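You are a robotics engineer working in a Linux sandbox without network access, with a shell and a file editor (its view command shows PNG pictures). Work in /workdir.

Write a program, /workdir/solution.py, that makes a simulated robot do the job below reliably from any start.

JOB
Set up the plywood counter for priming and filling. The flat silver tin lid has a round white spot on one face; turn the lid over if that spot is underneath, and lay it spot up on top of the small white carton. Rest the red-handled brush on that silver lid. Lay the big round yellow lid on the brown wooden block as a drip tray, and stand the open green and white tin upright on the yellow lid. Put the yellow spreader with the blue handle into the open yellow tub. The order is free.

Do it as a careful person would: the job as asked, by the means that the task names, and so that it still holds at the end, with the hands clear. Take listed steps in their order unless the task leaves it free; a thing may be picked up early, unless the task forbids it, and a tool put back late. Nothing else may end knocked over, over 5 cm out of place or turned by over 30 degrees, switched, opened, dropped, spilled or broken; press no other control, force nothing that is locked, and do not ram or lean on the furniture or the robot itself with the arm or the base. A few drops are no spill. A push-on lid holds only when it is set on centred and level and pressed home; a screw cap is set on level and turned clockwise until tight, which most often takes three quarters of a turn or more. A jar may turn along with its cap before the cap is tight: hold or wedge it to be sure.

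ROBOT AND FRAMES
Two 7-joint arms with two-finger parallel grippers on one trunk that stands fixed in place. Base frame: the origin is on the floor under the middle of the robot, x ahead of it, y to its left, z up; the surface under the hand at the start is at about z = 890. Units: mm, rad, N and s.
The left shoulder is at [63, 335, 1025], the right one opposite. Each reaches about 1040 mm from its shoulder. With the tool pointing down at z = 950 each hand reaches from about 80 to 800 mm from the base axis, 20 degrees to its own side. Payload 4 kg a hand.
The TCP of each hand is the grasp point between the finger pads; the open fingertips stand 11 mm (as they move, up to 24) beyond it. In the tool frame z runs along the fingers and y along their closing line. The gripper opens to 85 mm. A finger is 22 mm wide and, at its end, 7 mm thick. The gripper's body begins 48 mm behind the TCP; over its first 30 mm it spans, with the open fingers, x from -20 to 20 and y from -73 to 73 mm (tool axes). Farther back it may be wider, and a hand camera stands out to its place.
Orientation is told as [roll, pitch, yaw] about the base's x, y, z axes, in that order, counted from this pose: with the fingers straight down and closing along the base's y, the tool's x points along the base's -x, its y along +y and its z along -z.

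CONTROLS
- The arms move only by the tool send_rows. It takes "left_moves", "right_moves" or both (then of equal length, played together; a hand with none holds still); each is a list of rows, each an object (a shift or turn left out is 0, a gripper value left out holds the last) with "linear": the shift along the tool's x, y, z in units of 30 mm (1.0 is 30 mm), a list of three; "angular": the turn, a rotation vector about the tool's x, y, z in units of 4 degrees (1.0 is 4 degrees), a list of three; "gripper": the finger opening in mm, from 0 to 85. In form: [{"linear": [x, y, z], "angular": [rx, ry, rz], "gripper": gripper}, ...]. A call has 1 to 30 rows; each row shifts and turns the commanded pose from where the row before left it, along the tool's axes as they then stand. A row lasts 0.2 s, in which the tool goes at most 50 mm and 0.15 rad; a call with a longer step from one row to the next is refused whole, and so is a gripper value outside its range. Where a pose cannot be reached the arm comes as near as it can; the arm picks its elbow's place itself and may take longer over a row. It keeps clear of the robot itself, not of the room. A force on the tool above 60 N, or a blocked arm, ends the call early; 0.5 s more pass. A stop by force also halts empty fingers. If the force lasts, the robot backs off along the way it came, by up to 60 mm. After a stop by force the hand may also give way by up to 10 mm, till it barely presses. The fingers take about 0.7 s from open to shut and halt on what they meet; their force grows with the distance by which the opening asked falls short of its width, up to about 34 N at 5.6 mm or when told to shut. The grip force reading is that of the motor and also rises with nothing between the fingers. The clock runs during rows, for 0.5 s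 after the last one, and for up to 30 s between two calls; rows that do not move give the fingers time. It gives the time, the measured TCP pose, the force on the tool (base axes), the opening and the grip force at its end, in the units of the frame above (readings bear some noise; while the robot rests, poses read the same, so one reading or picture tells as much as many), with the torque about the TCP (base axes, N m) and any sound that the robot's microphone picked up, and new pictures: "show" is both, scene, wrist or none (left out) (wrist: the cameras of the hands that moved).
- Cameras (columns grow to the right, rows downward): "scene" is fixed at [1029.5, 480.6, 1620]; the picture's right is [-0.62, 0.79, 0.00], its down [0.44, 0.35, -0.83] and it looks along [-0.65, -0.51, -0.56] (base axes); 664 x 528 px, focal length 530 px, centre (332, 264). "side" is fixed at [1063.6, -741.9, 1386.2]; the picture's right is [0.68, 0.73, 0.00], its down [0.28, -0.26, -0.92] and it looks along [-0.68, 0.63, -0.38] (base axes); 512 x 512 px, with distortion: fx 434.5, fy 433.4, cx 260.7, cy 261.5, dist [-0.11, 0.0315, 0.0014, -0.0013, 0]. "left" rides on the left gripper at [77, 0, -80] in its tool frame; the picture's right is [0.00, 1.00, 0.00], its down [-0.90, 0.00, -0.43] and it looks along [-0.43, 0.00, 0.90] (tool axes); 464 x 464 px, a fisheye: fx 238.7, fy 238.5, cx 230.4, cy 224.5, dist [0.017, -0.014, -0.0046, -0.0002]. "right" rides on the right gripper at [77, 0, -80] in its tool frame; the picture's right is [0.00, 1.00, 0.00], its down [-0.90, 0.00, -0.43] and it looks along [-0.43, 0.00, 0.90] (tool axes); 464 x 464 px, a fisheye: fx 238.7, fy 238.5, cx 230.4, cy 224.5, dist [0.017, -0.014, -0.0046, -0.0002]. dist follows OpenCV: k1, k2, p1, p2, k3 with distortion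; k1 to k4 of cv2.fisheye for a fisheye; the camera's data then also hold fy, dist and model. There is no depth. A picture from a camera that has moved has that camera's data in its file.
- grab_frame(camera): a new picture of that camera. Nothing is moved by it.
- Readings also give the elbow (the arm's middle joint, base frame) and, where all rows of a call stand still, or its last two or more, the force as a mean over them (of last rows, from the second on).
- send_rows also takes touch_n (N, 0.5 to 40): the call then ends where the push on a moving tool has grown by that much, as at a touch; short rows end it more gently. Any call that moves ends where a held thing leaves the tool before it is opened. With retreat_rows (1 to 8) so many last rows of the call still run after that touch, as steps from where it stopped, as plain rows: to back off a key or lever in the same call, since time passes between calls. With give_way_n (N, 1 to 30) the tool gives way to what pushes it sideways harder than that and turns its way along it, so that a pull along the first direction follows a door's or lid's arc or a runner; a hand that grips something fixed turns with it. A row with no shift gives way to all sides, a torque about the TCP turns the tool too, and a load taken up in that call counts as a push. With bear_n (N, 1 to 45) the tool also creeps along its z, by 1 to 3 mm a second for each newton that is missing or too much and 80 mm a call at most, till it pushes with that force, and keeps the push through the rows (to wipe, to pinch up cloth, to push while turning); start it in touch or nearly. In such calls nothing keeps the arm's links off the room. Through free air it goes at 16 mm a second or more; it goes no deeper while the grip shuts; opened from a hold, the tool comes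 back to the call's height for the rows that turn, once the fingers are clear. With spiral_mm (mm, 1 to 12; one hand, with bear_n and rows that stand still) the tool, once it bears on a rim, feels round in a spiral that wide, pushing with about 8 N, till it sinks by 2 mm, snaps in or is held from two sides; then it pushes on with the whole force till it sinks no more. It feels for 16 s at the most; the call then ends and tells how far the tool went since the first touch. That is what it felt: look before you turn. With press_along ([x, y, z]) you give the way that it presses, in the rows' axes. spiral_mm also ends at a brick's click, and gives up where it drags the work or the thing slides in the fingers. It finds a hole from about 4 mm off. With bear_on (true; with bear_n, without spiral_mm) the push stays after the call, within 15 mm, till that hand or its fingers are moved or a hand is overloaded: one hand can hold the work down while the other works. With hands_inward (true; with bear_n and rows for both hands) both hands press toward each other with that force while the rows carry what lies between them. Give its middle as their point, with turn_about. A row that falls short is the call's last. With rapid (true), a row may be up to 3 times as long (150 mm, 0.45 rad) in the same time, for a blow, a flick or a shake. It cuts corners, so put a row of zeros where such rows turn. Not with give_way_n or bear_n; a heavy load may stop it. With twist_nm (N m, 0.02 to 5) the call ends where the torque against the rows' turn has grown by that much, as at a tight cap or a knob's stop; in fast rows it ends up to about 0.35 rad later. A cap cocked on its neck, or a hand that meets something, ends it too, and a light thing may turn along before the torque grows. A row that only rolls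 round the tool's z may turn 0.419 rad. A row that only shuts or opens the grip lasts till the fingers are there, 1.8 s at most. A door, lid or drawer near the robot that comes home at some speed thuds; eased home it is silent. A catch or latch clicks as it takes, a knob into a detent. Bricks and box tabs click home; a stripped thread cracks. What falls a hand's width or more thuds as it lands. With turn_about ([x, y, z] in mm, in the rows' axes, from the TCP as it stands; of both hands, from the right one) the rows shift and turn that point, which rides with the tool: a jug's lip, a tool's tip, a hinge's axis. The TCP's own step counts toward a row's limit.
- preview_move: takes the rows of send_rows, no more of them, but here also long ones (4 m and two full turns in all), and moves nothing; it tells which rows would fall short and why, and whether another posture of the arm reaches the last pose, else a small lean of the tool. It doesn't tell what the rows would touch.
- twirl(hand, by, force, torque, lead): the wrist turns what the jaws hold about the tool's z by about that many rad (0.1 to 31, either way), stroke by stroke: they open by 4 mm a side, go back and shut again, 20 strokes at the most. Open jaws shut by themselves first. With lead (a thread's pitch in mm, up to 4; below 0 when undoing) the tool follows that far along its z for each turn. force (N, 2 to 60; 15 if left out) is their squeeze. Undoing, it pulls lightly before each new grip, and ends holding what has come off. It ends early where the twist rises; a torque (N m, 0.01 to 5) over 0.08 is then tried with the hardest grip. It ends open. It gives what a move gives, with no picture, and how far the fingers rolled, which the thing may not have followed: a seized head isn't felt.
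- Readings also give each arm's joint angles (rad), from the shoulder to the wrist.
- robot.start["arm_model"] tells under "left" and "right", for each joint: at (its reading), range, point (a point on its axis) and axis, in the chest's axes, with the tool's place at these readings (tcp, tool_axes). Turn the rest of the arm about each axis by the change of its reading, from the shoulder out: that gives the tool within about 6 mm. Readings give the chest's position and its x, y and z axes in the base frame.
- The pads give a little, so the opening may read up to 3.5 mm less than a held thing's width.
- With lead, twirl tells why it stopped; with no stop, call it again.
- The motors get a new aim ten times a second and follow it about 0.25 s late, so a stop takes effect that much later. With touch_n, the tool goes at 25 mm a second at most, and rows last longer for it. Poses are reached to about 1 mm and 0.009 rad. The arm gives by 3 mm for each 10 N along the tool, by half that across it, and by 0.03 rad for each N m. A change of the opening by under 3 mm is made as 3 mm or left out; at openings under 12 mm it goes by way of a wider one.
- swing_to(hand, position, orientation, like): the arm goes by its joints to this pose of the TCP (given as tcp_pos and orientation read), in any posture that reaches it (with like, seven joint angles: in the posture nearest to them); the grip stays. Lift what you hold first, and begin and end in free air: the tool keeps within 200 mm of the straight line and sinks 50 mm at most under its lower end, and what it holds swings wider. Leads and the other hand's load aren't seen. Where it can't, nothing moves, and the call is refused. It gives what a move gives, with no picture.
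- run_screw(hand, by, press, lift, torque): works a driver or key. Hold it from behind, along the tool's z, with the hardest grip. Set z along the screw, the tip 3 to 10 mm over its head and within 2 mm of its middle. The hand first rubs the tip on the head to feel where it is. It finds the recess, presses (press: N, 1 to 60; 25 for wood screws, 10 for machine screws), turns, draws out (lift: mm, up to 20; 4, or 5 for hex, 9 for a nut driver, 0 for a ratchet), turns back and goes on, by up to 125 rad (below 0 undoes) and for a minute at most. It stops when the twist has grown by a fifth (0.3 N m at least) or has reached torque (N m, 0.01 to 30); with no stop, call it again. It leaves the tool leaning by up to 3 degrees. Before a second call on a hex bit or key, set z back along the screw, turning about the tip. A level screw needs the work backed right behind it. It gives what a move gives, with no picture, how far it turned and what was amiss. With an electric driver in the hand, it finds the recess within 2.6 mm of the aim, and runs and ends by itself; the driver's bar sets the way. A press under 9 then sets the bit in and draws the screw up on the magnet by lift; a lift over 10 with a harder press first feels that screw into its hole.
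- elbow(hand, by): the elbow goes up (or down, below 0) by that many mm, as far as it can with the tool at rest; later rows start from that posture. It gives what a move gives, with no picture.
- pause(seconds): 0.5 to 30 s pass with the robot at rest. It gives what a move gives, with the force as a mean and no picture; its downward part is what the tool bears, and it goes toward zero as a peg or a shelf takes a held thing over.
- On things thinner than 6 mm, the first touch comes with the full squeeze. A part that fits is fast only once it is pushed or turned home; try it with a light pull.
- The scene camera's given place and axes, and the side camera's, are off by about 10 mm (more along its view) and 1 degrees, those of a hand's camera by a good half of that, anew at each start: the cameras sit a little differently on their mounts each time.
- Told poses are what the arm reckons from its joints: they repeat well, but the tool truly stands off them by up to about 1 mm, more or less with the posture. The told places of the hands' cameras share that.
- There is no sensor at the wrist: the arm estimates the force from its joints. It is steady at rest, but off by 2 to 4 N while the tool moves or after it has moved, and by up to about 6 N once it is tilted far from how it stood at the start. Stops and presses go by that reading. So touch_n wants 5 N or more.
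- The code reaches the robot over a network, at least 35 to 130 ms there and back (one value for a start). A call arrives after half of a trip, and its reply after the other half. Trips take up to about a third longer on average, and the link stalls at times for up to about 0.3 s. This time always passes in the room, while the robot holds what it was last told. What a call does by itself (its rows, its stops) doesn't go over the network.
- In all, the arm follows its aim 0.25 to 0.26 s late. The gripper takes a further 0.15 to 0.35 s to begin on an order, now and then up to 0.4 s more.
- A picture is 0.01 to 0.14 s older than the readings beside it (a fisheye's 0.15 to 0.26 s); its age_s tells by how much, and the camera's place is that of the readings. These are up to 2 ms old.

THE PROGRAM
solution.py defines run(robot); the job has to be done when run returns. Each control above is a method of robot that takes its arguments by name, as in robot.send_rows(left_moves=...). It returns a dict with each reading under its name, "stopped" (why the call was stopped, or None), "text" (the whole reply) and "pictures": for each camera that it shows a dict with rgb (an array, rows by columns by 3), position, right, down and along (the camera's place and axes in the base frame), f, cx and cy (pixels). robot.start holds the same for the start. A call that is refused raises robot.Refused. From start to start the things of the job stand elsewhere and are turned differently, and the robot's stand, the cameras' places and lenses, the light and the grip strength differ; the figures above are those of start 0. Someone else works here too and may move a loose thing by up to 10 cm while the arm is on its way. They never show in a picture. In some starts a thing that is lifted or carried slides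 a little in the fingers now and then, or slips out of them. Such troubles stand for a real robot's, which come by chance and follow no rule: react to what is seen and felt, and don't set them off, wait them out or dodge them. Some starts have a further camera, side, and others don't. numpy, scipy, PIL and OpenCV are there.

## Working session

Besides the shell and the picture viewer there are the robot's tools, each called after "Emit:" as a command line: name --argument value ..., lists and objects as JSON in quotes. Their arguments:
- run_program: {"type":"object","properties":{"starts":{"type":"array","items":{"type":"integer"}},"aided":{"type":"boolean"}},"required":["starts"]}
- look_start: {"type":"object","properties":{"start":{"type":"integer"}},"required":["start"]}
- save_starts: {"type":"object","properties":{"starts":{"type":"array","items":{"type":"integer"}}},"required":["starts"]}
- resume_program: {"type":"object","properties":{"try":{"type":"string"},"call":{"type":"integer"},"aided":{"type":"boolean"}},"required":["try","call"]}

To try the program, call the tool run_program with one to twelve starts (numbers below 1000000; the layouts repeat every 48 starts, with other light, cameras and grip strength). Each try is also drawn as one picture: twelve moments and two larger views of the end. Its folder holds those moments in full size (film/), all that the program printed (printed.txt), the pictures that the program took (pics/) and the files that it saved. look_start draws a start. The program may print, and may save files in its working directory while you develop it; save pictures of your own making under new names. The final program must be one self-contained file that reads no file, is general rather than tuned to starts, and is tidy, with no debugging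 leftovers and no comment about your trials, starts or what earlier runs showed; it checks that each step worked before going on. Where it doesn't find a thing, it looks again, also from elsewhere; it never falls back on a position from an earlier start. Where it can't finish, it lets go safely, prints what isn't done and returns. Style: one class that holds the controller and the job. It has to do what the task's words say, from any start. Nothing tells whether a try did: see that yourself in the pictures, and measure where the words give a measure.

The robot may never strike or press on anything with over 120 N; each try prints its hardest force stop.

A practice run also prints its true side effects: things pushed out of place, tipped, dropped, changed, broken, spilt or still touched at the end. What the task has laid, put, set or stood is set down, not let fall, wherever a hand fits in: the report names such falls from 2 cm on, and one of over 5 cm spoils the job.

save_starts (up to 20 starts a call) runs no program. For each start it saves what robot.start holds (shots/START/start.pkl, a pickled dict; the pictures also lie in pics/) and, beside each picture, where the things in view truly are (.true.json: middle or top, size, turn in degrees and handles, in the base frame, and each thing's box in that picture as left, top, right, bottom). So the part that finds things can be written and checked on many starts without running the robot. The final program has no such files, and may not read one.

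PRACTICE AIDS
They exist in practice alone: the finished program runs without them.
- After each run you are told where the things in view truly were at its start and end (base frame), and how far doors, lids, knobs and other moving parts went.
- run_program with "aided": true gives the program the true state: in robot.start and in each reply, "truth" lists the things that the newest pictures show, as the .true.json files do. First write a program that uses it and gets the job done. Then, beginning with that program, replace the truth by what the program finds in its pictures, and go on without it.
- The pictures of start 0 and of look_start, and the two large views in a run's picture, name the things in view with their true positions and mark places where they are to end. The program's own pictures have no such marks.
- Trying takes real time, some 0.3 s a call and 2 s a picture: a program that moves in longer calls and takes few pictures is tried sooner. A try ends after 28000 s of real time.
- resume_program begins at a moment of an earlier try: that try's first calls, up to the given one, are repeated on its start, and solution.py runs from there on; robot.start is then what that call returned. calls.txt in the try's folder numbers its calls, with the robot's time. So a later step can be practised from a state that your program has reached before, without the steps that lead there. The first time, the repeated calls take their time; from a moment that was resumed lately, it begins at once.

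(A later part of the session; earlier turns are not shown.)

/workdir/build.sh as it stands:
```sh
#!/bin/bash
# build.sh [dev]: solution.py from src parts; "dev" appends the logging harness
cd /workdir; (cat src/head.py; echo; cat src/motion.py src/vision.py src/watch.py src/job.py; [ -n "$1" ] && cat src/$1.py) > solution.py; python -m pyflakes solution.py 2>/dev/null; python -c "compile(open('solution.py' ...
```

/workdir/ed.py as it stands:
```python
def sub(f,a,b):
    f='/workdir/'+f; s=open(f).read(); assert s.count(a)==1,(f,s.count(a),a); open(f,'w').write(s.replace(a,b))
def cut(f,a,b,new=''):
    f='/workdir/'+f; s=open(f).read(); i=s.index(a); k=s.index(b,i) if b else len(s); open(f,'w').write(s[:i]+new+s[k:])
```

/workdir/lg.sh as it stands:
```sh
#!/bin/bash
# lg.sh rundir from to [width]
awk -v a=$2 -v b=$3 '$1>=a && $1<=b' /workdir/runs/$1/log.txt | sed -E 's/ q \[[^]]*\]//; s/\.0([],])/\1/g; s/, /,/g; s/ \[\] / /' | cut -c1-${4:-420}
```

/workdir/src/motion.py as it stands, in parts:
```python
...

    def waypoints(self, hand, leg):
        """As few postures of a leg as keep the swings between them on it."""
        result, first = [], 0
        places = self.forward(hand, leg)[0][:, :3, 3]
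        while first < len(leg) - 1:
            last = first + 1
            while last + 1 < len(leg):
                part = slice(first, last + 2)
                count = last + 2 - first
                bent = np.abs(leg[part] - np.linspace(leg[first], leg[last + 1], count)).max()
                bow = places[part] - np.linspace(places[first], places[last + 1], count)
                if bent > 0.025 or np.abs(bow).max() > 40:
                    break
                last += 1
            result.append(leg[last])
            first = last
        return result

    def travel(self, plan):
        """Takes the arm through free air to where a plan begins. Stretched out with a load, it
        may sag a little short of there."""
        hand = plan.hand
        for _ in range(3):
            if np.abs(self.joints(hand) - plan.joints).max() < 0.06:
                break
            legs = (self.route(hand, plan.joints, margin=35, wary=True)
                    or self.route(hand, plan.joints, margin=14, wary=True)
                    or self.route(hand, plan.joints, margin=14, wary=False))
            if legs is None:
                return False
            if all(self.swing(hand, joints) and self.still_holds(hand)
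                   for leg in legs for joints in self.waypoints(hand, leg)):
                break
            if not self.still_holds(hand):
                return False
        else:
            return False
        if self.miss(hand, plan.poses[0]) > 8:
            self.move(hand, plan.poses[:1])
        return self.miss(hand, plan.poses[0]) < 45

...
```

```bash
cd /workdir && cat src/vision.py src/watch.py
```

```text
    # ---------------------------------------------------------------- pictures

    def make_view(self, camera, picture):
        """A picture with its camera's pose and lens, and a mask of what the robot leaves free."""
        axes = np.column_stack([picture[key] for key in ("right", "down", "along")])
        view = SimpleNamespace(
            camera=camera, frame=self.pose(picture["position"], axes), rgb=picture["rgb"],
            focal=np.array([picture["f"], picture.get("fy", picture["f"])]),
            centre=np.array([picture["cx"], picture["cy"]]),
            dist=picture.get("dist", np.zeros(5)), fisheye=picture.get("model") == "fisheye")
        lit = (cv2.blur(view.rgb, (9, 9)).max(2) > 10).astype(np.uint8)
        view.free = cv2.erode(lit, np.ones((17, 17)))
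        for hand in HANDS:
            balls = self.arm_balls(hand, self.joints(hand), self.tool(hand))
            local = self.apply(np.linalg.inv(self.eye(view)), balls[:, :3])
            sizes = view.focal[0] * (1.2 * balls[:, 3] + 6) / np.linalg.norm(local, axis=1)
            for pixel, size, depth in zip(self.project(view, balls[:, :3]), sizes, local[:, 2]):
                if depth > 20 and np.abs(pixel).max() < 2000:
                    cv2.circle(view.free, pixel.astype(int).tolist(), int(size), 0, -1)
        if camera in HANDS:
            palm = self.project(view, self.apply(self.tool(camera), np.array([[28.0, 0, -52]])))
            view.free[int(palm[0, 1]):] = 0
        return view

    def eye(self, view):
        return view.frame @ self.mounts[view.camera]

    def project(self, view, points):
        frame = self.eye(view)
        local = (points - frame[:3, 3]) @ frame[:3, :3]
        plane, k = local[..., :2] / np.maximum(local[..., 2:], 1e-3), view.dist
        square = (plane ** 2).sum(-1, keepdims=True) + 1e-12
        if view.fisheye:
            angle = np.arctan(np.sqrt(square))
            plane = plane * angle / np.sqrt(square) * np.polyval([*k[::-1], 1], angle ** 2)
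        else:
            skew = np.array([k[3], k[2]])
            plane = (plane * (np.polyval([k[4], k[1], k[0], 1], square) + 2 * plane @ skew[:, None])
                     + square * skew)
        in_field = square < (6 if view.fisheye else 1.5)
        return np.where(in_field, view.centre + view.focal * plane, -1e4)

    @staticmethod
    def sample(image, pixels, blend=cv2.INTER_NEAREST):
        spots = pixels.reshape(-1, pixels.shape[-2], 2).astype(np.float32)
        return cv2.remap(image, spots, None, blend).reshape(pixels.shape[:-1] + image.shape[2:])

    @staticmethod
    def grid(height, step=4.0):
        """Points on a level plane over the whole counter, with x along the first axis."""
        x, y = np.mgrid[80:1320:step, -660:620:step]
        return np.stack([x, y, np.full_like(x, height)], -1)

    @staticmethod
    def tones(view):
        """Log brightness and the two log colour ratios of each pixel."""
        logs = np.log(cv2.GaussianBlur(view.rgb.astype(np.float32), (0, 0), 1.0) + 8)
        return np.dstack([logs.mean(2), logs[..., 0] - logs[..., 1], logs[..., 1] - logs[..., 2]])

    def balance(self, views):
        """Takes the bare counter, which fills most of these views, as each camera's white."""
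        points = self.grid(TOP, 10.0)[30:90, 25:100]
        for camera in self.mounts:
            found = []
            for view in (view for view in views if view.camera == camera):
                pixels = self.project(view, points)
                free = self.sample(view.free, pixels) > 0
                found.append(self.sample(self.tones(view), pixels)[free])
            found = np.vstack(found)
            usual = np.median(found, 0)
            self.white[camera] = np.median(found[np.abs(found - usual).max(1) < 0.15], 0)

    def develop(self, view):
        """Gives each pixel its share of each colour, and a shade in which edges show."""
        tones = self.tones(view) - self.white[view.camera]
        near = np.array([(np.hypot(tones[..., 1] - a, tones[..., 2] - b) + 1e-3) ** -3
                         for a, b in COLOURS.values()], np.float32)
        view.masks = dict(zip(COLOURS, near / near.sum(0)))
        pale, lit = view.masks["pale"], tones[..., 0] > -0.8
        cool = np.clip((-tones[..., 1] - tones[..., 2] - 0.018) / 0.032, 0, 1)
        view.masks.update(wood=pale * lit * (1 - cool), grey=pale * lit * cool, dark=pale * ~lit,
                          bare=pale * lit * np.maximum(1 - cool, tones[..., 0] > -0.25))
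        mix = np.array([[1, 1, 1], [2, -1, -1], [1, 1, -2]]) / np.array([[1], [3], [3]])
        linear = np.exp(tones @ mix)
        view.shades = (linear @ np.array([[0.33, 1.5, 0], [0.33, -1.5, 1.5], [0.33, 0, -1.5]])
                       ).astype(np.float32)
        return view

    def shows(self, view, pixels, colours):
        return sum(self.sample(view.masks[colour], pixels) for colour in colours.split())

    def hidden(self, view, points, skip):
        """Which points the robot, the picture's border or another thing hides from this view."""
        way = self.eye(view)[:3, 3] - points
        rays = points[..., None, :] + way[..., None, :] * np.geomspace(5, 330, 16)[:, None]
        solids = [self.solid(pose, SIZE[name], 0 if name in ROUND else None)
                  for name, pose in self.things.items() if name not in skip]
        return ((self.distance(rays, solids).min(-1) < 0)
                | (self.sample(view.free, self.project(view, points)) == 0))

    # ------------------------------------------------------------------ shapes

    def corners(self, shape):
        *outline, low, high = shape
        if len(outline) == 2:
            return np.vstack([self.ring(outline[0], low, 48), self.ring(outline[1], high, 48)])
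        return np.array([(x, side * half, z) for x, half in (outline[:2], outline[2:])
                         for side in (1, -1) for z in (low, high)], float)

    def silhouette(self, view, shape, pose, count=48):
        """Points round a part's outline in its own frame, their pixels and outward normals."""
        corners = self.corners(shape)
        local = self.apply(np.linalg.inv(self.eye(view)) @ pose, corners)
        plane = (local[:, :2] / np.maximum(local[:, 2:], 10)).astype(np.float32)
        hull = cv2.convexHull(plane, returnPoints=False)[:, 0]
        loop = corners[np.append(hull, hull[0])]
        run = np.append(0, np.cumsum(np.linalg.norm(np.diff(loop, axis=0), axis=1)))
        places = (np.arange(count) + 0.5) * run[-1] / count + np.array([[0], [-2], [2]])
        points = np.stack([np.interp(places, run, part, period=run[-1]) for part in loop.T], -1)
        pixels, before, after = self.project(view, self.apply(pose, points))
        normals = (after - before)[:, ::-1] * (1, -1)
        return points[0], pixels, normals / (np.linalg.norm(normals, axis=1, keepdims=True) + 1e-9)

    def edges(self, name, pose, view, reach):
        """Where a thing's outline really runs in a view, within reach pixels of where it should."""
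        found = []
        steps = np.arange(-reach - 3, reach + 3.1, 0.5)
        for colours, shape in PARTS[name]:
            points, pixels, normals = self.silhouette(view, shape, pose)
            lines = pixels[:, None] + steps[:, None] * normals[:, None]
            inward = ndimage.uniform_filter1d(self.shows(view, lines, colours), 5, 1)
            aside = normals[:, None, ::-1] * (1, -1)
            left, right = (self.sample(view.shades, lines + side * aside, cv2.INTER_LINEAR)
                           for side in (1, -1))
            shades = (left + right) / 2
            slope = np.linalg.norm(shades[:, 8:-4] - shades[:, 4:-8], axis=2)
            slope = slope / (slope + 2 * np.linalg.norm((left - right)[:, 6:-6], axis=2) + 0.06)
            match = inward[:, 2:-10] * (0.35 + 0.65 * slope) - inward[:, 10:-2] * 0.35 * (1 - slope)
            best = np.argmax(match * (1 - 0.2 * (steps[6:-6] / reach) ** 2), 1)
            rows = np.arange(len(best))
            seen = (~self.hidden(view, self.apply(pose, points), [name])
                    & (self.sample(view.free, lines[:, [0, -1]]).min(1) > 0))
            if name == "counter":
                seen &= (points[:, 0] < 1) | (points[:, 1] > 439)
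            spacing = np.minimum(np.linalg.norm(pixels - np.roll(pixels, 1, 0), axis=1), 8) / 8
            found.append(np.column_stack([points, lines[rows, best + 6], normals,
                                          np.clip(match[rows, best], 0, 1), spacing])[seen])
        found = np.vstack(found)
        return SimpleNamespace(name=name, view=view, points=found[:, :3], pixels=found[:, 3:5],
                               normals=found[:, 5:7], match=found[:, 7], weight=found[:, 8])

    def nudged(self, pose, change):
        """The pose moved by three shifts and three turns (degrees) along its own axes."""
        return pose @ self.pose(change[:3], Rotation.from_rotvec(change[3:], True).as_matrix())

    def fit(self, poses, views, play, calibrate=False, reaches=(9, 5, 3)):
        """Moves the things, and with calibrate the cameras too, until their outlines match."""
        names, cameras = list(poses), list(self.mounts) if calibrate else []
        scale = np.array([play] * len(names)
                         + [np.multiply(MOUNT, 1 if camera in HANDS else 2) for camera in cameras])
        values = np.zeros(scale.size)

        def placed(values):
            changes = values.reshape(-1, 6) * scale
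            for camera, change in zip(cameras, changes[len(names):]):
                self.mounts[camera] = self.nudged(np.eye(4), change)
            return {name: self.nudged(poses[name], change) for name, change in zip(names, changes)}

        def misses(values):
            now = placed(values)
            return np.concatenate([[]] + [
                ((self.project(edge.view, self.apply(now[edge.name], edge.points)) - edge.pixels)
                 * edge.normals).sum(1) for edge in edges])

        for reach in reaches:
            now = placed(values)
            edges = [self.edges(name, now[name], view, reach) for name in names for view in views]
            trust = np.concatenate([edge.weight * np.clip(edge.match - 0.25, 0, 1)
                                    for edge in edges])
            miss = misses(values)
            slopes = np.column_stack([(misses(values + step) - miss) / 1e-3
                                      for step in 1e-3 * np.eye(len(values))])
            change = np.zeros_like(values)
            for softness in (reach, reach / 2, reach / 3, reach / 3):
                weights = trust / (1 + ((miss + slopes @ change) / softness) ** 2)
                change = -np.linalg.solve(slopes.T * weights @ slopes + np.eye(len(values)),
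                                          slopes.T * weights @ miss + values)
            values = values + change
        return placed(values)

    def agreement(self, name, pose, views):
        """How well a thing's outline shows at this pose (0 to 1), and how much of it is in view."""
        edges = [self.edges(name, pose, view, 1.5) for view in views]
        seen = sum(edge.weight.sum() for edge in edges)
        return sum(edge.weight @ edge.match for edge in edges) / (seen + 1), seen

    # ----------------------------------------------------------------- finding

    def plan_view(self, views, height, colours):
        """For each point of a level plane, the share of the views in which it has one of these
        colours, and the edge that they agree on, as a complex number of twice its angle."""
        points, total, weights = self.grid(height), 0.0, 0.1
        for view in views:
            pixels, way = self.project(view, points), self.eye(view)[:3, 3] - points
            steepness = np.clip(way[..., 2], 0, None) / np.linalg.norm(way, axis=-1)
            weight = self.sample(view.free, pixels) * steepness
            shades = self.sample(view.shades, pixels, cv2.INTER_LINEAR)
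            along, across = np.gradient(shades, axis=(0, 1))
            slope = (along + 1j * across) ** 2
            edge = slope.sum(-1) / (np.abs(slope).sum(-1) + 0.001)
            layers = np.array([self.shows(view, pixels, colours), edge.real, edge.imag])
            total, weights = total + weight * layers, weights + weight
        return (total / weights).astype(np.float32)

    def stencils(self, shape, heading):
        """Filters for a plan view: a part's top against a band round it, and its edges."""
        outline = self.corners(shape) @ self.turn("z", heading).T / 4 + 31
        inner = np.zeros((63, 63), np.uint8)
        hull = cv2.convexHull((16 * outline[:, 1::-1]).astype(np.int32))
        cv2.fillConvexPoly(inner, hull, 1, shift=4)
        depth = ndimage.distance_transform_edt(inner) - ndimage.distance_transform_edt(1 - inner)
        plus, minus = (depth > 0) & (depth < 7), (depth < 0) & (depth > -4)
        rim = np.abs(depth) < 1.5
        along, across = np.gradient(ndimage.gaussian_filter(depth, 1.5))
        edge = rim * np.exp(2j * np.arctan2(across, along)) * 1.5 / rim.sum()
        return np.array([plus / plus.sum() - minus / minus.sum(), edge.real, edge.imag], np.float32)

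    def guesses(self, name, views, height, count=4):
        """The likeliest free poses of a thing that lies level at this height."""
        headings = [0] if name in ROUND else np.arange(0, 360 if len(PARTS[name]) > 1 else 180, 10)
        scores = 0.0
        for colours, shape in PARTS[name]:
            plan = self.plan_view(views, height + shape[-1], colours)
            scores += np.array([sum(cv2.filter2D(layer, -1, stencil)
                                    for layer, stencil in zip(plan, self.stencils(shape, heading)))
                                for heading in headings])
        points, best = self.grid(height), scores.max(0)
        peaks = (best == ndimage.maximum_filter(best, 7)) & (best > 0.15)
        peaks &= self.on_counter(points, -5)
        order = np.argsort(-best[peaks])[:5 * count]
        poses = [self.flat(point, headings[turn]) for point, turn
                 in zip(points[peaks][order], scores.argmax(0)[peaks][order])]
        return [pose for pose in poses if self.room_for(name, pose) > -25][:count]

    def room_for(self, name, pose):
        """The gap between a thing at this pose and the others; below zero where they overlap."""
        middle = UP * SIZE[name][2] / 2
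        corners = np.vstack([self.corners(shape) for _, shape in PARTS[name]]) - middle
        points = np.vstack([middle + share * corners for share in (0.2, 0.6, 1)])
        solids = [self.solid(self.things[other] @ self.flat(-100 * UP),
                             np.add(SIZE[other], 100 * UP), 0 if other in ROUND else None)
                  for other in self.things if other != name and self.at(other)[2] < pose[2, 3] + 12
                  and (name in GRIP_AT or other not in GRIP_AT)]
        return self.distance(self.apply(pose, points), solids).min()

    def find_counter(self, views):
        """Finds the counter's near, left and right edges: straight lines that the views agree
        on, and at which the colour of the wood begins."""
        points, plan = self.grid(TOP), self.plan_view(views, TOP, "wood bare brown yellow red")
        x, y = points[:, 0, 0], points[0, :, 1]

        def rises(share, edge):
            return (ndimage.gaussian_filter1d(share, 3, order=1)
                    * np.clip(ndimage.gaussian_filter1d(edge, 1), 0, None))

        share, edge = np.median(plan[:2, :, np.abs(y) < 300], 2)
        near = x[np.argmax(rises(share, edge) * (x < 600))]
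        share, edge = np.median(plan[:2, (x > near) & (x < near + 800)], 1)
        rise = rises(share, -edge)
        left, right = y[np.argmin(rise * (y > 200))], y[np.argmax(rise * (y < -200))]
        pose = self.fit({"counter": self.flat((near, left - 440, TOP))}, views,
                        (20, 20, 0.1, 0.01, 0.01, 3))["counter"]
        self.counter = SimpleNamespace(frame=pose @ self.flat((0, 440, 0)), span=left - right)

    def on_counter(self, points, margin):
        local = (points - self.counter.frame[:3, 3]) @ self.counter.frame[:3, :3]
        return ((self.inside(points) > margin) & (local[..., 0] < DEPTH - margin)
                & (-local[..., 1] < self.counter.span - margin))

    def find_clutter(self, views):
        """Boxes round whatever else covers the counter in all views."""
        heights = np.array([12, 45, 90, 150, 220, 300, 400])
        points = np.array([self.grid(TOP + height, 10.0) for height in heights[:-1]])
        bare = seen = 0.0
        for view in views:
            free = view.free.copy()
            for name, pose in self.things.items():
                for _, shape in PARTS[name]:
                    outline = self.silhouette(view, shape, pose)[1]
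                    outline = outline[outline[:, 0] > -1e3].astype(np.int32)
                    if len(outline):
                        cv2.fillConvexPoly(free, cv2.convexHull(outline), 0)
            pixels = self.project(view, points)
            weight = self.sample(cv2.erode(free, np.ones((7, 7))), pixels)
            bare, seen = bare + weight * self.shows(view, pixels, "bare"), seen + weight
        filled = np.logical_and.accumulate(bare <= 0.25 * seen) & (seen[0] > 3)
        tops = heights[filled.sum(0)] * self.on_counter(points[0], 15)
        labels, count = ndimage.label(ndimage.binary_opening(tops > heights[0], np.ones((3, 3))))
        self.clutter = []
        for cells in (labels == label + 1 for label in range(count)):
            middle, size, heading = cv2.minAreaRect(points[0, cells, :2].astype(np.float32))
            size = (size[0] / 2 + 10, size[1] / 2 + 10, np.percentile(tops[cells], 70))
            self.clutter.append(self.solid(self.flat((*middle, TOP), heading), size))

    # ---------------------------------------------------------------- watching

    def snap(self, cameras):
        """New views from these cameras, taken at rest."""
        self.command("pause", seconds=0.5)
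        return [self.make_view(camera, self.robot.grab_frame(camera=camera)["pictures"][camera])
                for camera in cameras]

    def usual_poses(self, name, views):
        """Poses at which a thing may lie: on the counter, on its goal, or a lid aslant."""
        guesses = self.guesses(name, views, TOP)
        for pose in guesses:
            yield 0.0, self.fit({name: pose}, views, LEVEL)[name]
        for pose in self.guesses_on(name, views, GOAL.get(name)):
            yield 0.0 if name in self.handled else -0.1, self.fit({name: pose}, views, LEVEL)[name]
        if name == "silver lid":
            for pose in guesses[:2] + self.guesses(name, views, TOP + 25, 2):
                for heading in range(0, 360, 60):
                    aslant = self.pose((*pose[:2, 3], TOP + 20), self.aim(heading, -70, 0))
                    yield -0.055, self.fit({name: aslant}, views, LOOSE, reaches=(9, 7, 5, 3))[name]

    def fallen_poses(self, name, views):
        """Poses at which a thing may have landed, on or against the other things."""
        guesses = self.guesses(name, views, TOP + 12, 2)
        for base in ("block", "yellow lid", "carton") + (("tin",) if name in GRIP_AT else ()):
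            guesses += self.guesses_on(name, views, base)
        for pose in guesses:
            yield -0.055, self.fit({name: pose}, views, LOOSE, reaches=(12, 9, 7, 5, 3))[name]

    def guesses_on(self, name, views, base):
        if base not in self.things or base in (name, "tub"):
            return []
        top = self.top_of(base)
        return [pose for pose in self.guesses(name, views, top[2])
                if np.linalg.norm(pose[:3, 3] - top) < SIZE[base][0] + 30][:2]

    def plausible(self, name, pose):
        """Whether a thing of the job can lie here: on the counter, in reach and in no other."""
        reach = min(self.stretch(hand, pose) for hand in HANDS)
        stayed = name in self.things and np.linalg.norm(pose[:3, 3] - self.at(name)) < 40
        return (self.on_counter(pose[:3, 3], 0) and reach < REACH + SIZE[name][0]
                and self.room_for(name, pose) > (-25 if stayed else -12))

    def locate(self, name, views, search=False):
        """Updates a thing's pose from the views. False if they show that it has gone."""
        rated = [(0.33 if name in self.things else 0.38, None)]
        if name in self.things:
            known = self.things[name]
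            pose = self.fit({name: known}, views, LOOSE if self.tilt(name) > 5 else LEVEL)[name]
            score, seen = self.agreement(name, pose, views)
            before = self.agreement(name, known, views)[0]
            if seen < 12:
                score, pose = 0.45, known
            elif score < before + min(np.linalg.norm((pose - known)[:3, 3]) / 100, 0.06) - 0.02:
                score, pose = before, known
            if (score >= 0.45 and not search) or (score > 0.15 and self.covered(name)):
                self.things[name] = pose
                return True
            rated.append((score + 0.06, pose))
        for poses in (self.usual_poses, self.fallen_poses):
            for bonus, pose in poses(name, views):
                if self.plausible(name, pose):
                    score, seen = self.agreement(name, pose, views)
                    rated.append((bonus + score * (seen + 1) / (seen + 8), pose))
            score, pose = max(rated, key=lambda pair: pair[0])
            if score > 0.48 or name not in self.handled:
                break
        if pose is not None:
            self.things[name] = pose
        return pose is not None

    def locate_load(self, hand, views):
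        """Follows how far the held thing has slid and turned between the pads."""
        load, tool = self.held[hand], self.tool(hand)
        pose = self.fit({load.name: tool @ load.hold}, views, (15, 15, 10, 6, 6, 6))[load.name]
        if self.agreement(load.name, pose, views)[0] > 0.4:
            hold = np.linalg.inv(tool) @ pose
            twist = Rotation.from_matrix(hold[:3, :3] @ load.hold[:3, :3].T).as_rotvec(True)[1]
            twist *= load.name in GRIP_AT and abs(twist) > 8
            load.hold = self.pose((hold[0, 3], load.hold[1, 3], hold[2, 3]),
                                  self.turn("y", twist) @ load.hold[:3, :3])
        self.things[load.name] = tool @ load.hold

    def look(self):
        """Updates all things from one picture of each camera. Returns those that have gone."""
        self.views = [self.develop(view) for view in self.snap(self.mounts)]
        carried = [load.name for load in self.held.values() if load]
        for hand in HANDS:
            if self.held[hand]:
                self.locate_load(hand, self.views)
        gone = [name for name in SIZE if name in self.things and name not in carried
                and not self.locate(name, self.views)]
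        if self.rests_on("silver lid", "carton", 50) and self.sees_spot():
            self.spot_up = True
        self.watch_tray()
        return gone

    def watch_tray(self):
        """Notes which side of the yellow lid rises if it rocks on the block. The tin has to stand
        towards that side, and is set down anew if it is already there."""
        name = "yellow lid"
        if not self.rests_on(name, "block", 50):
            self.high_side = np.zeros(3)
            return
        normal = self.fit({name: self.things[name]}, self.views, ROCKING)[name][:3, 2]
        if np.degrees(np.arccos(min(normal[2], 1))) > (5.5 if self.covered(name) else 3.1):
            if self.covered(name) and not self.high_side.any():
                self.redo.add("tin")
            self.high_side = self.towards(self.bearing(-normal))

    def lookout(self, hand, place, shift=(0, 0, 0)):
        position, heading, dip, roll = place
        side = 1 if hand == "left" else -1
        return self.pose(np.add(position, shift) * (1, side, 1),
                         self.aim(side * heading, dip, roll))

    def visit(self, hand, pose):
        self.jaws(hand, 85)
        plan = self.choose(hand, [(0, [pose], None)], 85)
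        return plan is not None and self.travel(plan)

    def parked(self, hand):
        return self.miss(hand, self.lookout(hand, LOOKOUTS[-1])) < 30

    def park(self, hand):
        if not self.parked(hand):
            self.visit(hand, self.lookout(hand, LOOKOUTS[-1]))
        self.rest[hand] = self.joints(hand), self.tool(hand)

    def survey(self, shift):
        """Looks over the counter from several places and finds all things anew."""
        views = []
        for hand in sorted(HANDS, key=self.parked):
            for place in LOOKOUTS:
                self.visit(hand, self.lookout(hand, place, shift))
                views += self.snap([hand])
            self.park(hand)
        views += self.snap([camera for camera in self.mounts if camera not in HANDS])
        first = self.counter is None
        if first:
            self.balance(views)
        self.views = [self.develop(view) for view in views]
        if first:
            self.find_counter(views)
        for name in SIZE:
            if not self.locate(name, views, search=True):
                self.things.pop(name, None)
            if first and self.things and name in ("yellow lid", "carton"):
                self.things = self.fit(self.things, views, LEVEL, True, (16, 12, 8, 5, 3))
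                self.find_counter(views)
        self.find_clutter(views)
        if "silver lid" in self.things and self.distance(self.at("silver lid"), self.clutter) < 25:
            del self.things["silver lid"]
            self.find_clutter(views)
        spot = self.sees_spot()
        self.spot_up = self.spot_up if spot is None else spot
        self.watch_tray()

    def search(self):
        """Surveys the counter, and again from other places while something is newly missing."""
        for shift in ((0, 0, 0), (70, -40, -40), (-40, 70, 40)):
            self.survey(shift)
            if set(SIZE) - set(self.things) <= self.missing:
                break
        self.missing = set(SIZE) - set(self.things)

    def sees_spot(self):
        """Whether any view shows the spot's edge on the silver lid. None if none could tell."""
        if "silver lid" not in self.things or self.covered("silver lid"):
            return None
        points = self.apply(self.things["silver lid"], np.array(
            [self.ring(radius, SIZE["silver lid"][2], 16) for radius in (4, 12, 27, 35)]))
        steps = []
        for view in self.views:
            seen = ~self.hidden(view, points, ["silver lid"]).any(0)
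            pixels = self.project(view, points)
            if seen.sum() > 7 and cv2.contourArea(pixels[1].astype(np.float32)) > 15:
                shade = np.log(self.sample(view.shades, pixels, cv2.INTER_LINEAR)[:, seen, 0])
                inner, edge, outer = np.diff(shade, axis=0)
                steps.append(abs(np.median(edge)) - np.median(np.abs(inner + outer)))
        return bool(max(steps) > 0.12) if steps else None
```

```bash
cd /workdir && cat mkexp.sh e1.py src/exp_base.py src/dev.py; ./lg.sh 045_start514 60 85 260; ls runs | tail -15
```

```text
#!/bin/bash
# mkexp.sh file.py : solution.py = dev build + exp_base + file
cd /workdir; ./build.sh dev >/dev/null; cat src/exp_base.py $1 >> solution.py; python -c "compile(open('solution.py').read(),'s','exec')"
def run(robot):
    if robot.start['t']>1:
        s=robot.start; print({k:s[k] for k in ('t','right_tcp_pos','right_orientation','right_width','right_finger_force','right_contact_force','right_moment')})
        T={}
        for c in ('scene','side','right'):
            for t in robot.grab_frame(camera=c).get('truth') or []: T[t['name']]=t
        for n in ('filler tub lid','oak worktop offcut'): print(n,T.get(n) and {k:T[n][k] for k in ('centre','tilt','yaw')})
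        return
    j=Dev(Tap(robot)); j.search(); print(j.counter.frame[:3,3],j.bearing(j.counter.frame[:3,0]),j.counter.span)
    pickle.dump((robot.start['arm_model'],j.rec),open('rec.pkl','wb'))

def resumed(robot,d,n,cls=Dev):
    model,R=pickle.load(open('/workdir/runs/%s/rec.pkl'%d,'rb')); r=max((r for r in R if r['n']<=n),key=lambda r:r['n'])
    t=Tap(robot); t.n=n; t.start={**r['shots'][0][2],**robot.start,'arm_model':model,'pictures':{}}
    j=cls(t); j.__dict__.update(pickle.loads(r['after'])); return j
def tr(j,name,cam='scene'):
    j.robot.grab_frame(camera=cam); t=j.robot.truth.get(name); return t and (t['centre'],t['tilt'],t['yaw'])


# ------------------------------------------------------------------ dev harness (not in the final file)
import pickle,time
NAMES={'primer tin lid':'silver lid','downlight box':'carton','filler tub lid':'yellow lid','oak worktop offcut':'block','primer tin':'tin','plastic spreader':'spreader','yellow filler tub':'tub','paint brush':'brush'}
class Tap:
    def __init__(s,robot): s.r=robot; s.start=robot.start; s.Refused=robot.Refused; s.n=0; s.truth={}; s.log=open('log.txt','w')
    def __getattr__(s,name):
        def call(**a):
            try: o=getattr(s.r,name)(**a)
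            except s.Refused as e: s.n+=1; print('REFUSED',name,str(e)[:150]); print(s.n,'REFUSED',name,e,file=s.log); raise
            s.n+=1
            for t in o.get('truth') or []:
                if t['name'] in NAMES: s.truth[NAMES[t['name']]]=t
            if name=='grab_frame': s.pic=s.n
            elif name!='pause':
                h=a.get('hand') or [k[:-6] for k in a if k.endswith('_moves')][0]
                print(s.n,'%.0f'%o['t'],h[0],name[:5],[k for k in a if k.endswith('_n')],o[h+'_tcp_pos'],'F',o[h+'_contact_force'],'w',o[h+'_width'],'q',np.round(o[h+'_joint angles'],2).tolist(),'dq %.2f'%np.abs(np.array(a['like'])-o[h+'_joint angles']).max() if 'like' in a else '',(o['stopped'] or '')[:120],o.get('sound') or '',file=s.log,flush=True)
                if o['stopped'] and 'touch_n' not in a: print('STOP',s.n,o['stopped'][:100])
            return o
        return call
class Dev(CounterJob):
    def __init__(s,r): super().__init__(r); s.rec=[]; s.shots=[]
    def say(s,*a): print(s.robot.n,*a,file=s.robot.log,flush=True)
    def make_view(s,c,p):
        s.shots.append((c,{**p,'rgb':cv2.imencode('.png',p['rgb'])[1]},{k:v for k,v in s.now.items() if k not in('pictures','truth','text')})); return super().make_view(c,p)
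    def state(s): return pickle.dumps({k:getattr(s,k) for k in ('held','rest','things','clutter','counter','mounts','white','spot_up','missing','handled','redo','high_side')})
    def watched(s,kind,f,*a):
        s.shots=[]; s.robot.truth={}; before=s.state(); old=dict(s.things); r=f(*a); T=dict(s.robot.truth); out=[]; bad=[]
        s.rec.append(dict(kind=kind,n=s.robot.n,before=before,after=s.state(),shots=s.shots,truth=T))
        for n,p in s.things.items():
            c=s.apply(p,np.array([[0,0,16.5 if n=='yellow lid' else SIZE[n][2]/2]]))[0]
            e=np.linalg.norm(c-T[n]['centre']) if n in T else -1
            if n in old and np.linalg.norm((p-old[n])[:3,3])>25 and not any(l and l.name==n for l in s.held.values()): bad.append('%s moved %d'%(n,np.linalg.norm((p-old[n])[:3,3])))
            out.append('%s(%d,%d,%d)%.2f/%d e%.0f'%(n[:3],*p[:3,3],*s.agreement(n,p,s.views),e))
            if e>8 and not (n=='spreader' and s.done(n)): bad.append('%s err %.0f'%(n,e))
        s.say(kind,' '.join(out),'spot',s.spot_up,'high',s.high_side[:2].round(1).tolist(),'gone',r,'truth',[(n[:3],t['centre'],t['tilt']) for n,t in T.items() if n in GOAL])
        if bad or r: print('[%d'%s.robot.n,kind,*bad,'gone %s]'%r if r else ']',end=' ')
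        return r
    def look(s): return s.watched('look',super().look)
    def survey(s,shift): print('|',end=' '); return s.watched('survey',super().survey,shift)
    def act(s,a,f,n,p):
        d=np.degrees(np.arcsin(-p.poses[1][2,2])); s.say('ACT',a,n,p.hand,p.cost,d); k=s.robot.n; r=f(n,p)
        print('%s%s-%s%d@%d%s%s'%(a,n[:2],p.hand[0],round(d),k,'ASIDE' if a=='P' and p.note.aside else '','' if r else '!FAIL'),end=' '); return r
    def slide(s,n,p): return s.act('s',super().slide,n,p)
    def nudge(s,n,p): return s.act('n',super().nudge,n,p)
    def pick(s,n,p): return s.act('G',super().pick,n,p)
    def place(s,n,p): return s.act('P',super().place,n,p)
    def go_to(s,p):
        r=super().go_to(p)
        if not r: print('NOROUTE@%d'%s.robot.n if s.still_holds(p.hand) else 'LOST@%d'%s.robot.n,end=' ')
        return r
    def next_step(s,n):
        r=super().next_step(n)
        if r[2] is None: print('NOPLAN-%s-%s@%d'%(r[0].__name__,r[1][:2],s.robot.n),end=' ')
        return r
def run(robot):
    j=Dev(Tap(robot)); t=time.process_time()
    try: j.work()
    finally: pickle.dump((robot.start['arm_model'],j.rec),open('rec.pkl','wb')); print('cpu %.0f'%(time.process_time()-t))
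60 look tub(849,-418,890)0.64/91 e-1 blo(979,94,890)0.69/106 e-1 yel(426,151,890)0.58/113 e-1 tin(792,294,889)0.60/134 e-1 car(761,122,890)0.59/100 e-1 sil(786,-9,890)0.46/55 e-1 spr(749,-152,890)0.58/79 e-1 bru(511,-317,889)0.61/56 e-1 spot False high [0,0] g
60 ACT G yellow lid right 6.712321629952336 19.999999999999996
61 108 r send_ [295.6,150.5,919.1] F [-1.3,0.8,0.8] w 71.0   
62 111 r send_ ['touch_n'] [334.3,150.7,905.6] F [-1.2,-0.1,1.5] w 71.0   
63 113 r send_ [333.9,151.1,907.2] F [-0.5,-0.1,4.1] w 28.4   
64 116 r send_ [343.6,151.3,966.3] F [-0.7,0.7,2.2] w 20.5   
65 118 r send_ [344.7,151,1058.1] F [1.2,0.1,-0.7] w 20.1   
66 123 r swing [371.6,133.8,1084.8] F [0.7,0.8,-0.8] w 20.1 dq 0.02  
67 125 r swing [463.6,-37.2,1167.7] F [0,-0.1,0.6] w 20.1 dq 0.01  
68 128 r swing [715.5,-95.8,1130.5] F [-0.6,0.8,-0.1] w 20.1 dq 0.04  
69 128 r swing [729.2,-102.6,1128.4] F [0.1,1.8,-0.1] w 20.1 dq 0.02  
70 REFUSED swing_to it found no way there; nothing moved
71 REFUSED swing_to it found no way there; nothing moved
72 REFUSED swing_to it found no way there; nothing moved
73 130 r swing [722,-136,1148.7] F [-0.7,0.5,0.5] w 20.1 dq 0.01  
74 131 r swing [688.6,-130.7,1147.7] F [-1.4,-0.3,0.4] w 20.1 dq 0.05  
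75 132 r swing [661.2,-113.6,1139.2] F [-0.5,-1,-0.6] w 20.1 dq 0.05  
76 133 r swing [644.8,-99.2,1131.4] F [1.2,1.1,1.5] w 20.1 dq 0.03  
77 135 r swing [542.3,-23.5,1090.5] F [0.7,3.5,0.7] w 20.1 dq 0.02  
78 136 r swing [513.2,-8.7,1084.4] F [-1.5,1.6,1.5] w 20.1 dq 0.01  
79 137 r swing [447.1,70.2,1050.5] F [-0.3,1.6,0] w 20.1 dq 0.01  
80 138 r swing [429.9,100.7,1040.6] F [-0.1,-0.5,-0.3] w 20.1 dq 0.00  
80 ACT P yellow lid right 14.809391238952507 14.012912335421408
81 140 r send_ [429.6,99.5,995.3] F [-0.3,2.3,-0.8] w 20.1   
82 144 r send_ ['touch_n'] [430.4,100.1,957.2] F [0.1,1.2,1.3] w 20.1  stopped in row 15 (right hand): the force on the tool changed by as much as was asked; the commanded pose now lies on th 
83 145 r send_ ['touch_n'] [430.3,99.7,952.5] F [-2.2,2.4,4] w 20.1   
84 146 r send_ [430.3,99.6,952.2] F [-2.2,2,0.6] w 46.9   
85 153 r send_ [406.8,99.3,974] F [-0.4,-0.3,1.2] w 46.9   
044_start399
044_start408
044_start418
045_start398
045_start413
045_start414
045_start415
045_start416
045_start417
045_start447
045_start456
045_start466
045_start495
045_start504
045_start514
```

```bash
cd /workdir && cp -r src src_bak7 && cat > /tmp/p.py <<'E'
from ed import sub
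f='src/motion.py'
sub(f,'''    def waypoints(self, hand, leg):
        """As few postures of a leg as keep the swings between them on it."""''','''    def waypoints(self, hand, leg, stride):
        """As few postures of a leg as keep the swings between them on it, at most stride apart."""''')
sub(f,'''            while last + 1 < len(leg):
''','''            while last < min(len(leg) - 1, first + stride):
''')
sub(f,'''        """Takes the arm through free air to where a plan begins. Stretched out with a load, it
        may sag a little short of there."""
        hand = plan.hand
        for _ in range(3):''','''        """Takes the arm through free air to where a plan begins, in shorter swings if one fails.
        Stretched out with a load, it may sag a little short of there."""
        hand = plan.hand
        for stride in (200, 8, 3):''')
sub(f,'self.waypoints(hand, leg)):','self.waypoints(hand, leg, stride)):')
E
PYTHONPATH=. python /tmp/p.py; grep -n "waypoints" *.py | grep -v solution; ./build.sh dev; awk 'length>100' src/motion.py
```

```text
1651 solution.py
```

Emit:
run_program --starts '[514,420,421,423,428,429,430,431]'

```text
start 514: the program ran to its end; ended at 567 s after 375 calls; force stops 0; side effects: none; picture: runs/046_start514/film.png
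truly, at the start (base frame, mm): primer tin lid middle [785.0, -10.0, 894.0], turned 10.0 degrees; downlight box middle [762.0, 122.0, 945.0], turned 10.0 degrees; filler tub lid middle [510.0, -100.0, 906.0], turned -90.0 degrees; oak worktop offcut middle [979.0, 94.0, 903.0], turned -174.0 degrees; primer tin middle [792.0, 294.0, 925.0], turned -63.0 degrees; plastic spreader middle [748.0, -153.0, 898.0], turned -133.0 degrees; yellow filler tub middle [849.0, -417.0, 979.0], turned -116.0 degrees; paint brush middle [510.0, -316.0, 896.0], turned -103.0 degrees
truly, at the end (base frame, mm): primer tin lid middle [767.0, 113.0, 1004.0], turned -67.0 degrees; downlight box middle [764.0, 119.0, 945.0], turned 10.0 degrees; filler tub lid middle [974.0, 93.0, 933.0], turned -49.0 degrees; oak worktop offcut middle [979.0, 94.0, 903.0], turned -174.0 degrees; primer tin middle [965.0, 113.0, 973.0], turned -94.0 degrees; yellow filler tub middle [849.0, -417.0, 979.0], turned -116.0 degrees; paint brush middle [773.0, 117.0, 1015.0], turned -150.0 degrees
truly, parts that move: peninsula top drawer slides from 0 (shut) to 410 (open) mm: 0 at the start, 0 to 0 on the way, 0 at the end; peninsula middle drawer slides from 0 (shut) to 410 (open) mm: 0 at the start, 0 to 0 on the way, 0 at the end
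| sye-r90@35 Gye-r20@61 Pye-r14@79 Gti-l35@104 Pti-l35@126!FAIL | Gsp-r45@169 Psp-r45@184ASIDE Gsp-r80@206 Psp-r45@219 ssi-r62@235 ssi-r75@251 Gsi-l20@279 Psi-l13@298 Gbr-r45@319 Pbr-r45@334 | cpu 106

start 420: the program ran to its end; ended at 600 s after 398 calls; force stops 0; side effects: none; picture: runs/046_start420/film.png
truly, at the start (base frame, mm): primer tin lid middle [734.0, 270.0, 894.0], turned 179.0 degrees; downlight box middle [732.0, 137.0, 945.0], turned 179.0 degrees; filler tub lid middle [460.0, -100.0, 906.0], turned -90.0 degrees; oak worktop offcut middle [752.0, -43.0, 903.0], turned 72.0 degrees; primer tin middle [896.0, 311.0, 925.0], turned 57.0 degrees; plastic spreader middle [861.0, -305.0, 898.0], turned 153.0 degrees; yellow filler tub middle [644.0, -377.0, 979.0], turned 90.0 degrees; paint brush middle [410.0, -319.0, 896.0], turned 141.0 degrees
truly, at the end (base frame, mm): primer tin lid middle [732.0, 133.0, 1004.0], turned 26.0 degrees; downlight box middle [732.0, 139.0, 945.0], turned 179.0 degrees; filler tub lid middle [756.0, -42.0, 934.0], turned -84.0 degrees; oak worktop offcut middle [752.0, -43.0, 903.0], turned 72.0 degrees; primer tin middle [753.0, -42.0, 973.0], turned 51.0 degrees; yellow filler tub middle [644.0, -377.0, 979.0], turned 90.0 degrees; paint brush middle [736.0, 140.0, 1015.0], turned -150.0 degrees
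truly, parts that move: peninsula top drawer slides from 0 (shut) to 410 (open) mm: 0 at the start, 0 to 0 on the way, 0 at the end; peninsula middle drawer slides from 0 (shut) to 410 (open) mm: 0 at the start, 0 to 0 on the way, 0 at the end
| sye-r90@35 Gye-r20@61 Pye-r14@76 Gti-l58@99!FAIL | Gsp-r45@143 Psp-r45@162ASIDE!FAIL The spreader has slipped while it was carried.
| ssi-l75@207 Gsi-l20@230 Psi-l13@249 Gbr-l58@271 Pbr-l58@286 Gti-l58@307 Pti-l58@320 Gsp-r90@340 Psp-r55@357 | cpu 99

start 421: the program ran to its end; ended at 416 s after 291 calls; force stops 0; side effects: none; picture: runs/046_start421/film.png
truly, at the start (base frame, mm): primer tin lid middle [669.0, 190.0, 894.0], turned -59.0 degrees; downlight box middle [782.0, 259.0, 945.0], turned -59.0 degrees; filler tub lid middle [510.0, -50.0, 906.0], turned -90.0 degrees; oak worktop offcut middle [856.0, -85.0, 903.0], turned 65.0 degrees; primer tin middle [959.0, 241.0, 925.0], turned -148.0 degrees; plastic spreader middle [609.0, -233.0, 898.0], turned 179.0 degrees; yellow filler tub middle [883.0, -373.0, 979.0], turned -53.0 degrees; paint brush middle [475.0, -330.0, 896.0], turned -1.0 degrees
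truly, at the end (base frame, mm): primer tin lid middle [785.0, 252.0, 1004.0], turned -67.0 degrees; downlight box middle [782.0, 259.0, 945.0], turned -59.0 degrees; filler tub lid middle [859.0, -84.0, 933.0], turned -89.0 degrees; oak worktop offcut middle [856.0, -85.0, 903.0], turned 65.0 degrees; primer tin middle [857.0, -86.0, 973.0], turned 177.0 degrees; yellow filler tub middle [883.0, -373.0, 979.0], turned -53.0 degrees; paint brush middle [780.0, 255.0, 1015.0], turned 30.0 degrees
truly, parts that move: peninsula top drawer slides from 0 (shut) to 410 (open) mm: 0 at the start, 0 to 0 on the way, 0 at the end; peninsula middle drawer slides from 0 (shut) to 410 (open) mm: 0 at the start, 0 to 0 on the way, 0 at the end
| sye-r90@35 Gye-r20@60 Pye-r14@75 Gti-l35@98 Pti-l35@112 Gsp-r80@132 Psp-r45@149 ssi-l90@169 Gsi-l20@195 Psi-l13@216 Gbr-l45@236 Pbr-l45@250 | cpu 59

start 423: the program ran to its end; ended at 462 s after 322 calls; force stops 0; side effects: none; picture: runs/046_start423/film.png
truly, at the start (base frame, mm): primer tin lid middle [574.0, 308.0, 919.0], turned 55.0 degrees; downlight box middle [485.0, 350.0, 945.0], turned 61.0 degrees; filler tub lid middle [460.0, -50.0, 906.0], turned -90.0 degrees; oak worktop offcut middle [856.0, 63.0, 903.0], turned -122.0 degrees; primer tin middle [670.0, 268.0, 925.0], turned 78.0 degrees; plastic spreader middle [710.0, -173.0, 898.0], turned -12.0 degrees; yellow filler tub middle [603.0, -348.0, 979.0], turned 95.0 degrees; paint brush middle [421.0, -347.0, 896.0], turned -117.0 degrees
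truly, at the end (base frame, mm): primer tin lid middle [489.0, 360.0, 1004.0], turned -52.0 degrees; downlight box middle [485.0, 352.0, 945.0], turned 61.0 degrees; filler tub lid middle [868.0, 64.0, 934.0], turned -89.0 degrees; oak worktop offcut middle [856.0, 63.0, 903.0], turned -122.0 degrees; primer tin middle [862.0, 63.0, 973.0], turned 13.0 degrees; yellow filler tub middle [603.0, -348.0, 979.0], turned 95.0 degrees; paint brush middle [487.0, 367.0, 1015.0], turned -90.0 degrees
truly, parts that move: peninsula top drawer slides from 0 (shut) to 410 (open) mm: 0 at the start, 0 to 0 on the way, 0 at the end
| sye-r90@35 Gye-l32@60 Pye-l14@75 Gti-l45@94 Pti-l45@115 Gsp-r80@147 Psp-r65@165 ssi-l90@185 Gsi-l20@208 Psi-l13@230 [255 look brush moved 71 ] Gbr-l58@269 Pbr-l58@284 | cpu 85

start 428: the program ran to its end; ended at 471 s after 315 calls; force stops 0; side effects: none; picture: runs/046_start428/film.png
truly, at the start (base frame, mm): primer tin lid middle [612.0, 297.0, 894.0], turned 91.0 degrees; downlight box middle [478.0, 295.0, 945.0], turned 91.0 degrees; filler tub lid middle [460.0, -100.0, 906.0], turned -90.0 degrees; oak worktop offcut middle [911.0, 71.0, 903.0], turned -160.0 degrees; primer tin middle [626.0, 138.0, 925.0], turned -146.0 degrees; plastic spreader middle [830.0, -195.0, 898.0], turned -177.0 degrees; yellow filler tub middle [679.0, -399.0, 979.0], turned 37.0 degrees; paint brush middle [436.0, -411.0, 896.0], turned -77.0 degrees
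truly, at the end (base frame, mm): primer tin lid middle [480.0, 287.0, 1004.0], turned 113.0 degrees; downlight box middle [478.0, 295.0, 945.0], turned 91.0 degrees; filler tub lid middle [920.0, 72.0, 933.0], turned -35.0 degrees; oak worktop offcut middle [911.0, 71.0, 903.0], turned -160.0 degrees; primer tin middle [896.0, 76.0, 973.0], turned 154.0 degrees; yellow filler tub middle [679.0, -399.0, 979.0], turned 37.0 degrees; paint brush middle [485.0, 299.0, 1015.0], turned -105.0 degrees
truly, parts that move: peninsula top drawer slides from 0 (shut) to 410 (open) mm: 0 at the start, 0 to 0 on the way, 0 at the end
| sye-r90@35 Gye-r32@57 Pye-r14@74 Gti-l45@98 Pti-l45@114 Gsp-r58@134 Psp-r58@145ASIDE Gsp-r80@166 Psp-r45@179 ssi-l90@198 Gsi-l20@221 Psi-l13@240 Gbr-r58@260 Pbr-r58@277 | cpu 76

start 429: the program ran to its end; ended at 610 s after 352 calls; force stops 0; side effects: none; picture: runs/046_start429/film.png
truly, at the start (base frame, mm): primer tin lid middle [408.0, 357.0, 894.0], turned -153.0 degrees; downlight box middle [467.0, 238.0, 945.0], turned -153.0 degrees; filler tub lid middle [410.0, -50.0, 906.0], turned -90.0 degrees; oak worktop offcut middle [684.0, 116.0, 903.0], turned -107.0 degrees; primer tin middle [690.0, 351.0, 925.0], turned -86.0 degrees; plastic spreader middle [641.0, -160.0, 898.0], turned 31.0 degrees; yellow filler tub middle [562.0, -355.0, 979.0], turned -100.0 degrees; paint brush middle [346.0, -374.0, 896.0], turned 52.0 degrees
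truly, at the end (base frame, mm): primer tin lid middle [467.0, 234.0, 1004.0], turned -1.0 degrees; downlight box middle [467.0, 240.0, 945.0], turned -153.0 degrees; filler tub lid middle [691.0, 115.0, 933.0], turned -85.0 degrees; oak worktop offcut middle [684.0, 116.0, 903.0], turned -107.0 degrees; primer tin middle [688.0, 113.0, 973.0], turned -154.0 degrees; yellow filler tub middle [562.0, -355.0, 979.0], turned -100.0 degrees; paint brush middle [470.0, 235.0, 1015.0], turned -150.0 degrees
truly, parts that move: peninsula top drawer slides from 0 (shut) to 410 (open) mm: 0 at the start, 0 to 0 on the way, 0 at the end
| | sye-r90@67 [76 look gone ['brush']] Gye-l32@92 Pye-l14@103 Gti-l90@121 Pti-l90@137 [163 look spreader moved 101 ] Gsp-r90@173 Psp-r90@183ASIDE Gsp-r90@205 Psp-r55@219 ssi-l90@237 Gsi-l20@254 Psi-l13@271 Gbr-r70@295 Pbr-r70@313 | cpu 137

start 430: the program ran to its end; ended at 380 s after 266 calls; force stops 0; side effects: none; picture: runs/046_start430/film.png
truly, at the start (base frame, mm): primer tin lid middle [513.0, 219.0, 894.0], turned 119.0 degrees; downlight box middle [386.0, 148.0, 945.0], turned 119.0 degrees; filler tub lid middle [460.0, -100.0, 906.0], turned -90.0 degrees; oak worktop offcut middle [685.0, -13.0, 903.0], turned -4.0 degrees; primer tin middle [916.0, 216.0, 925.0], turned 159.0 degrees; plastic spreader middle [733.0, -167.0, 898.0], turned 7.0 degrees; yellow filler tub middle [733.0, -401.0, 979.0], turned 10.0 degrees; paint brush middle [479.0, -391.0, 896.0], turned -57.0 degrees
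truly, at the end (base frame, mm): primer tin lid middle [385.0, 145.0, 1004.0], turned 62.0 degrees; downlight box middle [386.0, 149.0, 945.0], turned 119.0 degrees; filler tub lid middle [693.0, -9.0, 933.0], turned -78.0 degrees; oak worktop offcut middle [685.0, -13.0, 903.0], turned -4.0 degrees; primer tin middle [682.0, 11.0, 973.0], turned 128.0 degrees; yellow filler tub middle [733.0, -401.0, 979.0], turned 10.0 degrees; paint brush middle [376.0, 141.0, 1015.0], turned 31.0 degrees
truly, parts that move: peninsula top drawer slides from 0 (shut) to 410 (open) mm: 0 at the start, 0 to 0 on the way, 0 at the end
| sye-r90@35 Gye-l32@57 Pye-l14@68 Gti-l45@88 Pti-l45@98 Gsp-r80@118 Psp-r65@136 ssi-l90@156 Gsi-l20@177 Psi-l13@194 Gbr-r80@213 Pbr-r80@228 | cpu 54

start 431: the program ran to its end; ended at 470 s after 321 calls; force stops 0; side effects: none; picture: runs/046_start431/film.png
truly, at the start (base frame, mm): primer tin lid middle [453.0, 260.0, 894.0], turned -166.0 degrees; downlight box middle [486.0, 131.0, 945.0], turned -166.0 degrees; filler tub lid middle [410.0, -50.0, 906.0], turned -90.0 degrees; oak worktop offcut middle [822.0, 38.0, 903.0], turned 166.0 degrees; primer tin middle [718.0, 285.0, 925.0], turned 100.0 degrees; plastic spreader middle [692.0, -174.0, 898.0], turned -11.0 degrees; yellow filler tub middle [522.0, -378.0, 979.0], turned -90.0 degrees; paint brush middle [370.0, -272.0, 896.0], turned -90.0 degrees
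truly, at the end (base frame, mm): primer tin lid middle [485.0, 122.0, 1004.0], turned 10.0 degrees; downlight box middle [486.0, 132.0, 945.0], turned -165.0 degrees; filler tub lid middle [831.0, 37.0, 933.0], turned -84.0 degrees; oak worktop offcut middle [822.0, 38.0, 903.0], turned 166.0 degrees; primer tin middle [821.0, 58.0, 973.0], turned 118.0 degrees; yellow filler tub middle [522.0, -378.0, 979.0], turned -90.0 degrees; paint brush middle [477.0, 126.0, 1015.0], turned -15.0 degrees
truly, parts that move: peninsula top drawer slides from 0 (shut) to 410 (open) mm: 0 at the start, 0 to 0 on the way, 0 at the end
| | sye-r90@67 Gye-l45@93 Pye-l14@109 Gti-l58@133 Pti-l58@148 Gsp-r80@169 Psp-r65@185 ssi-l90@204 Gsi-l20@222 Psi-l13@241 Gbr-r58@265 Pbr-r58@282 | cpu 76
```

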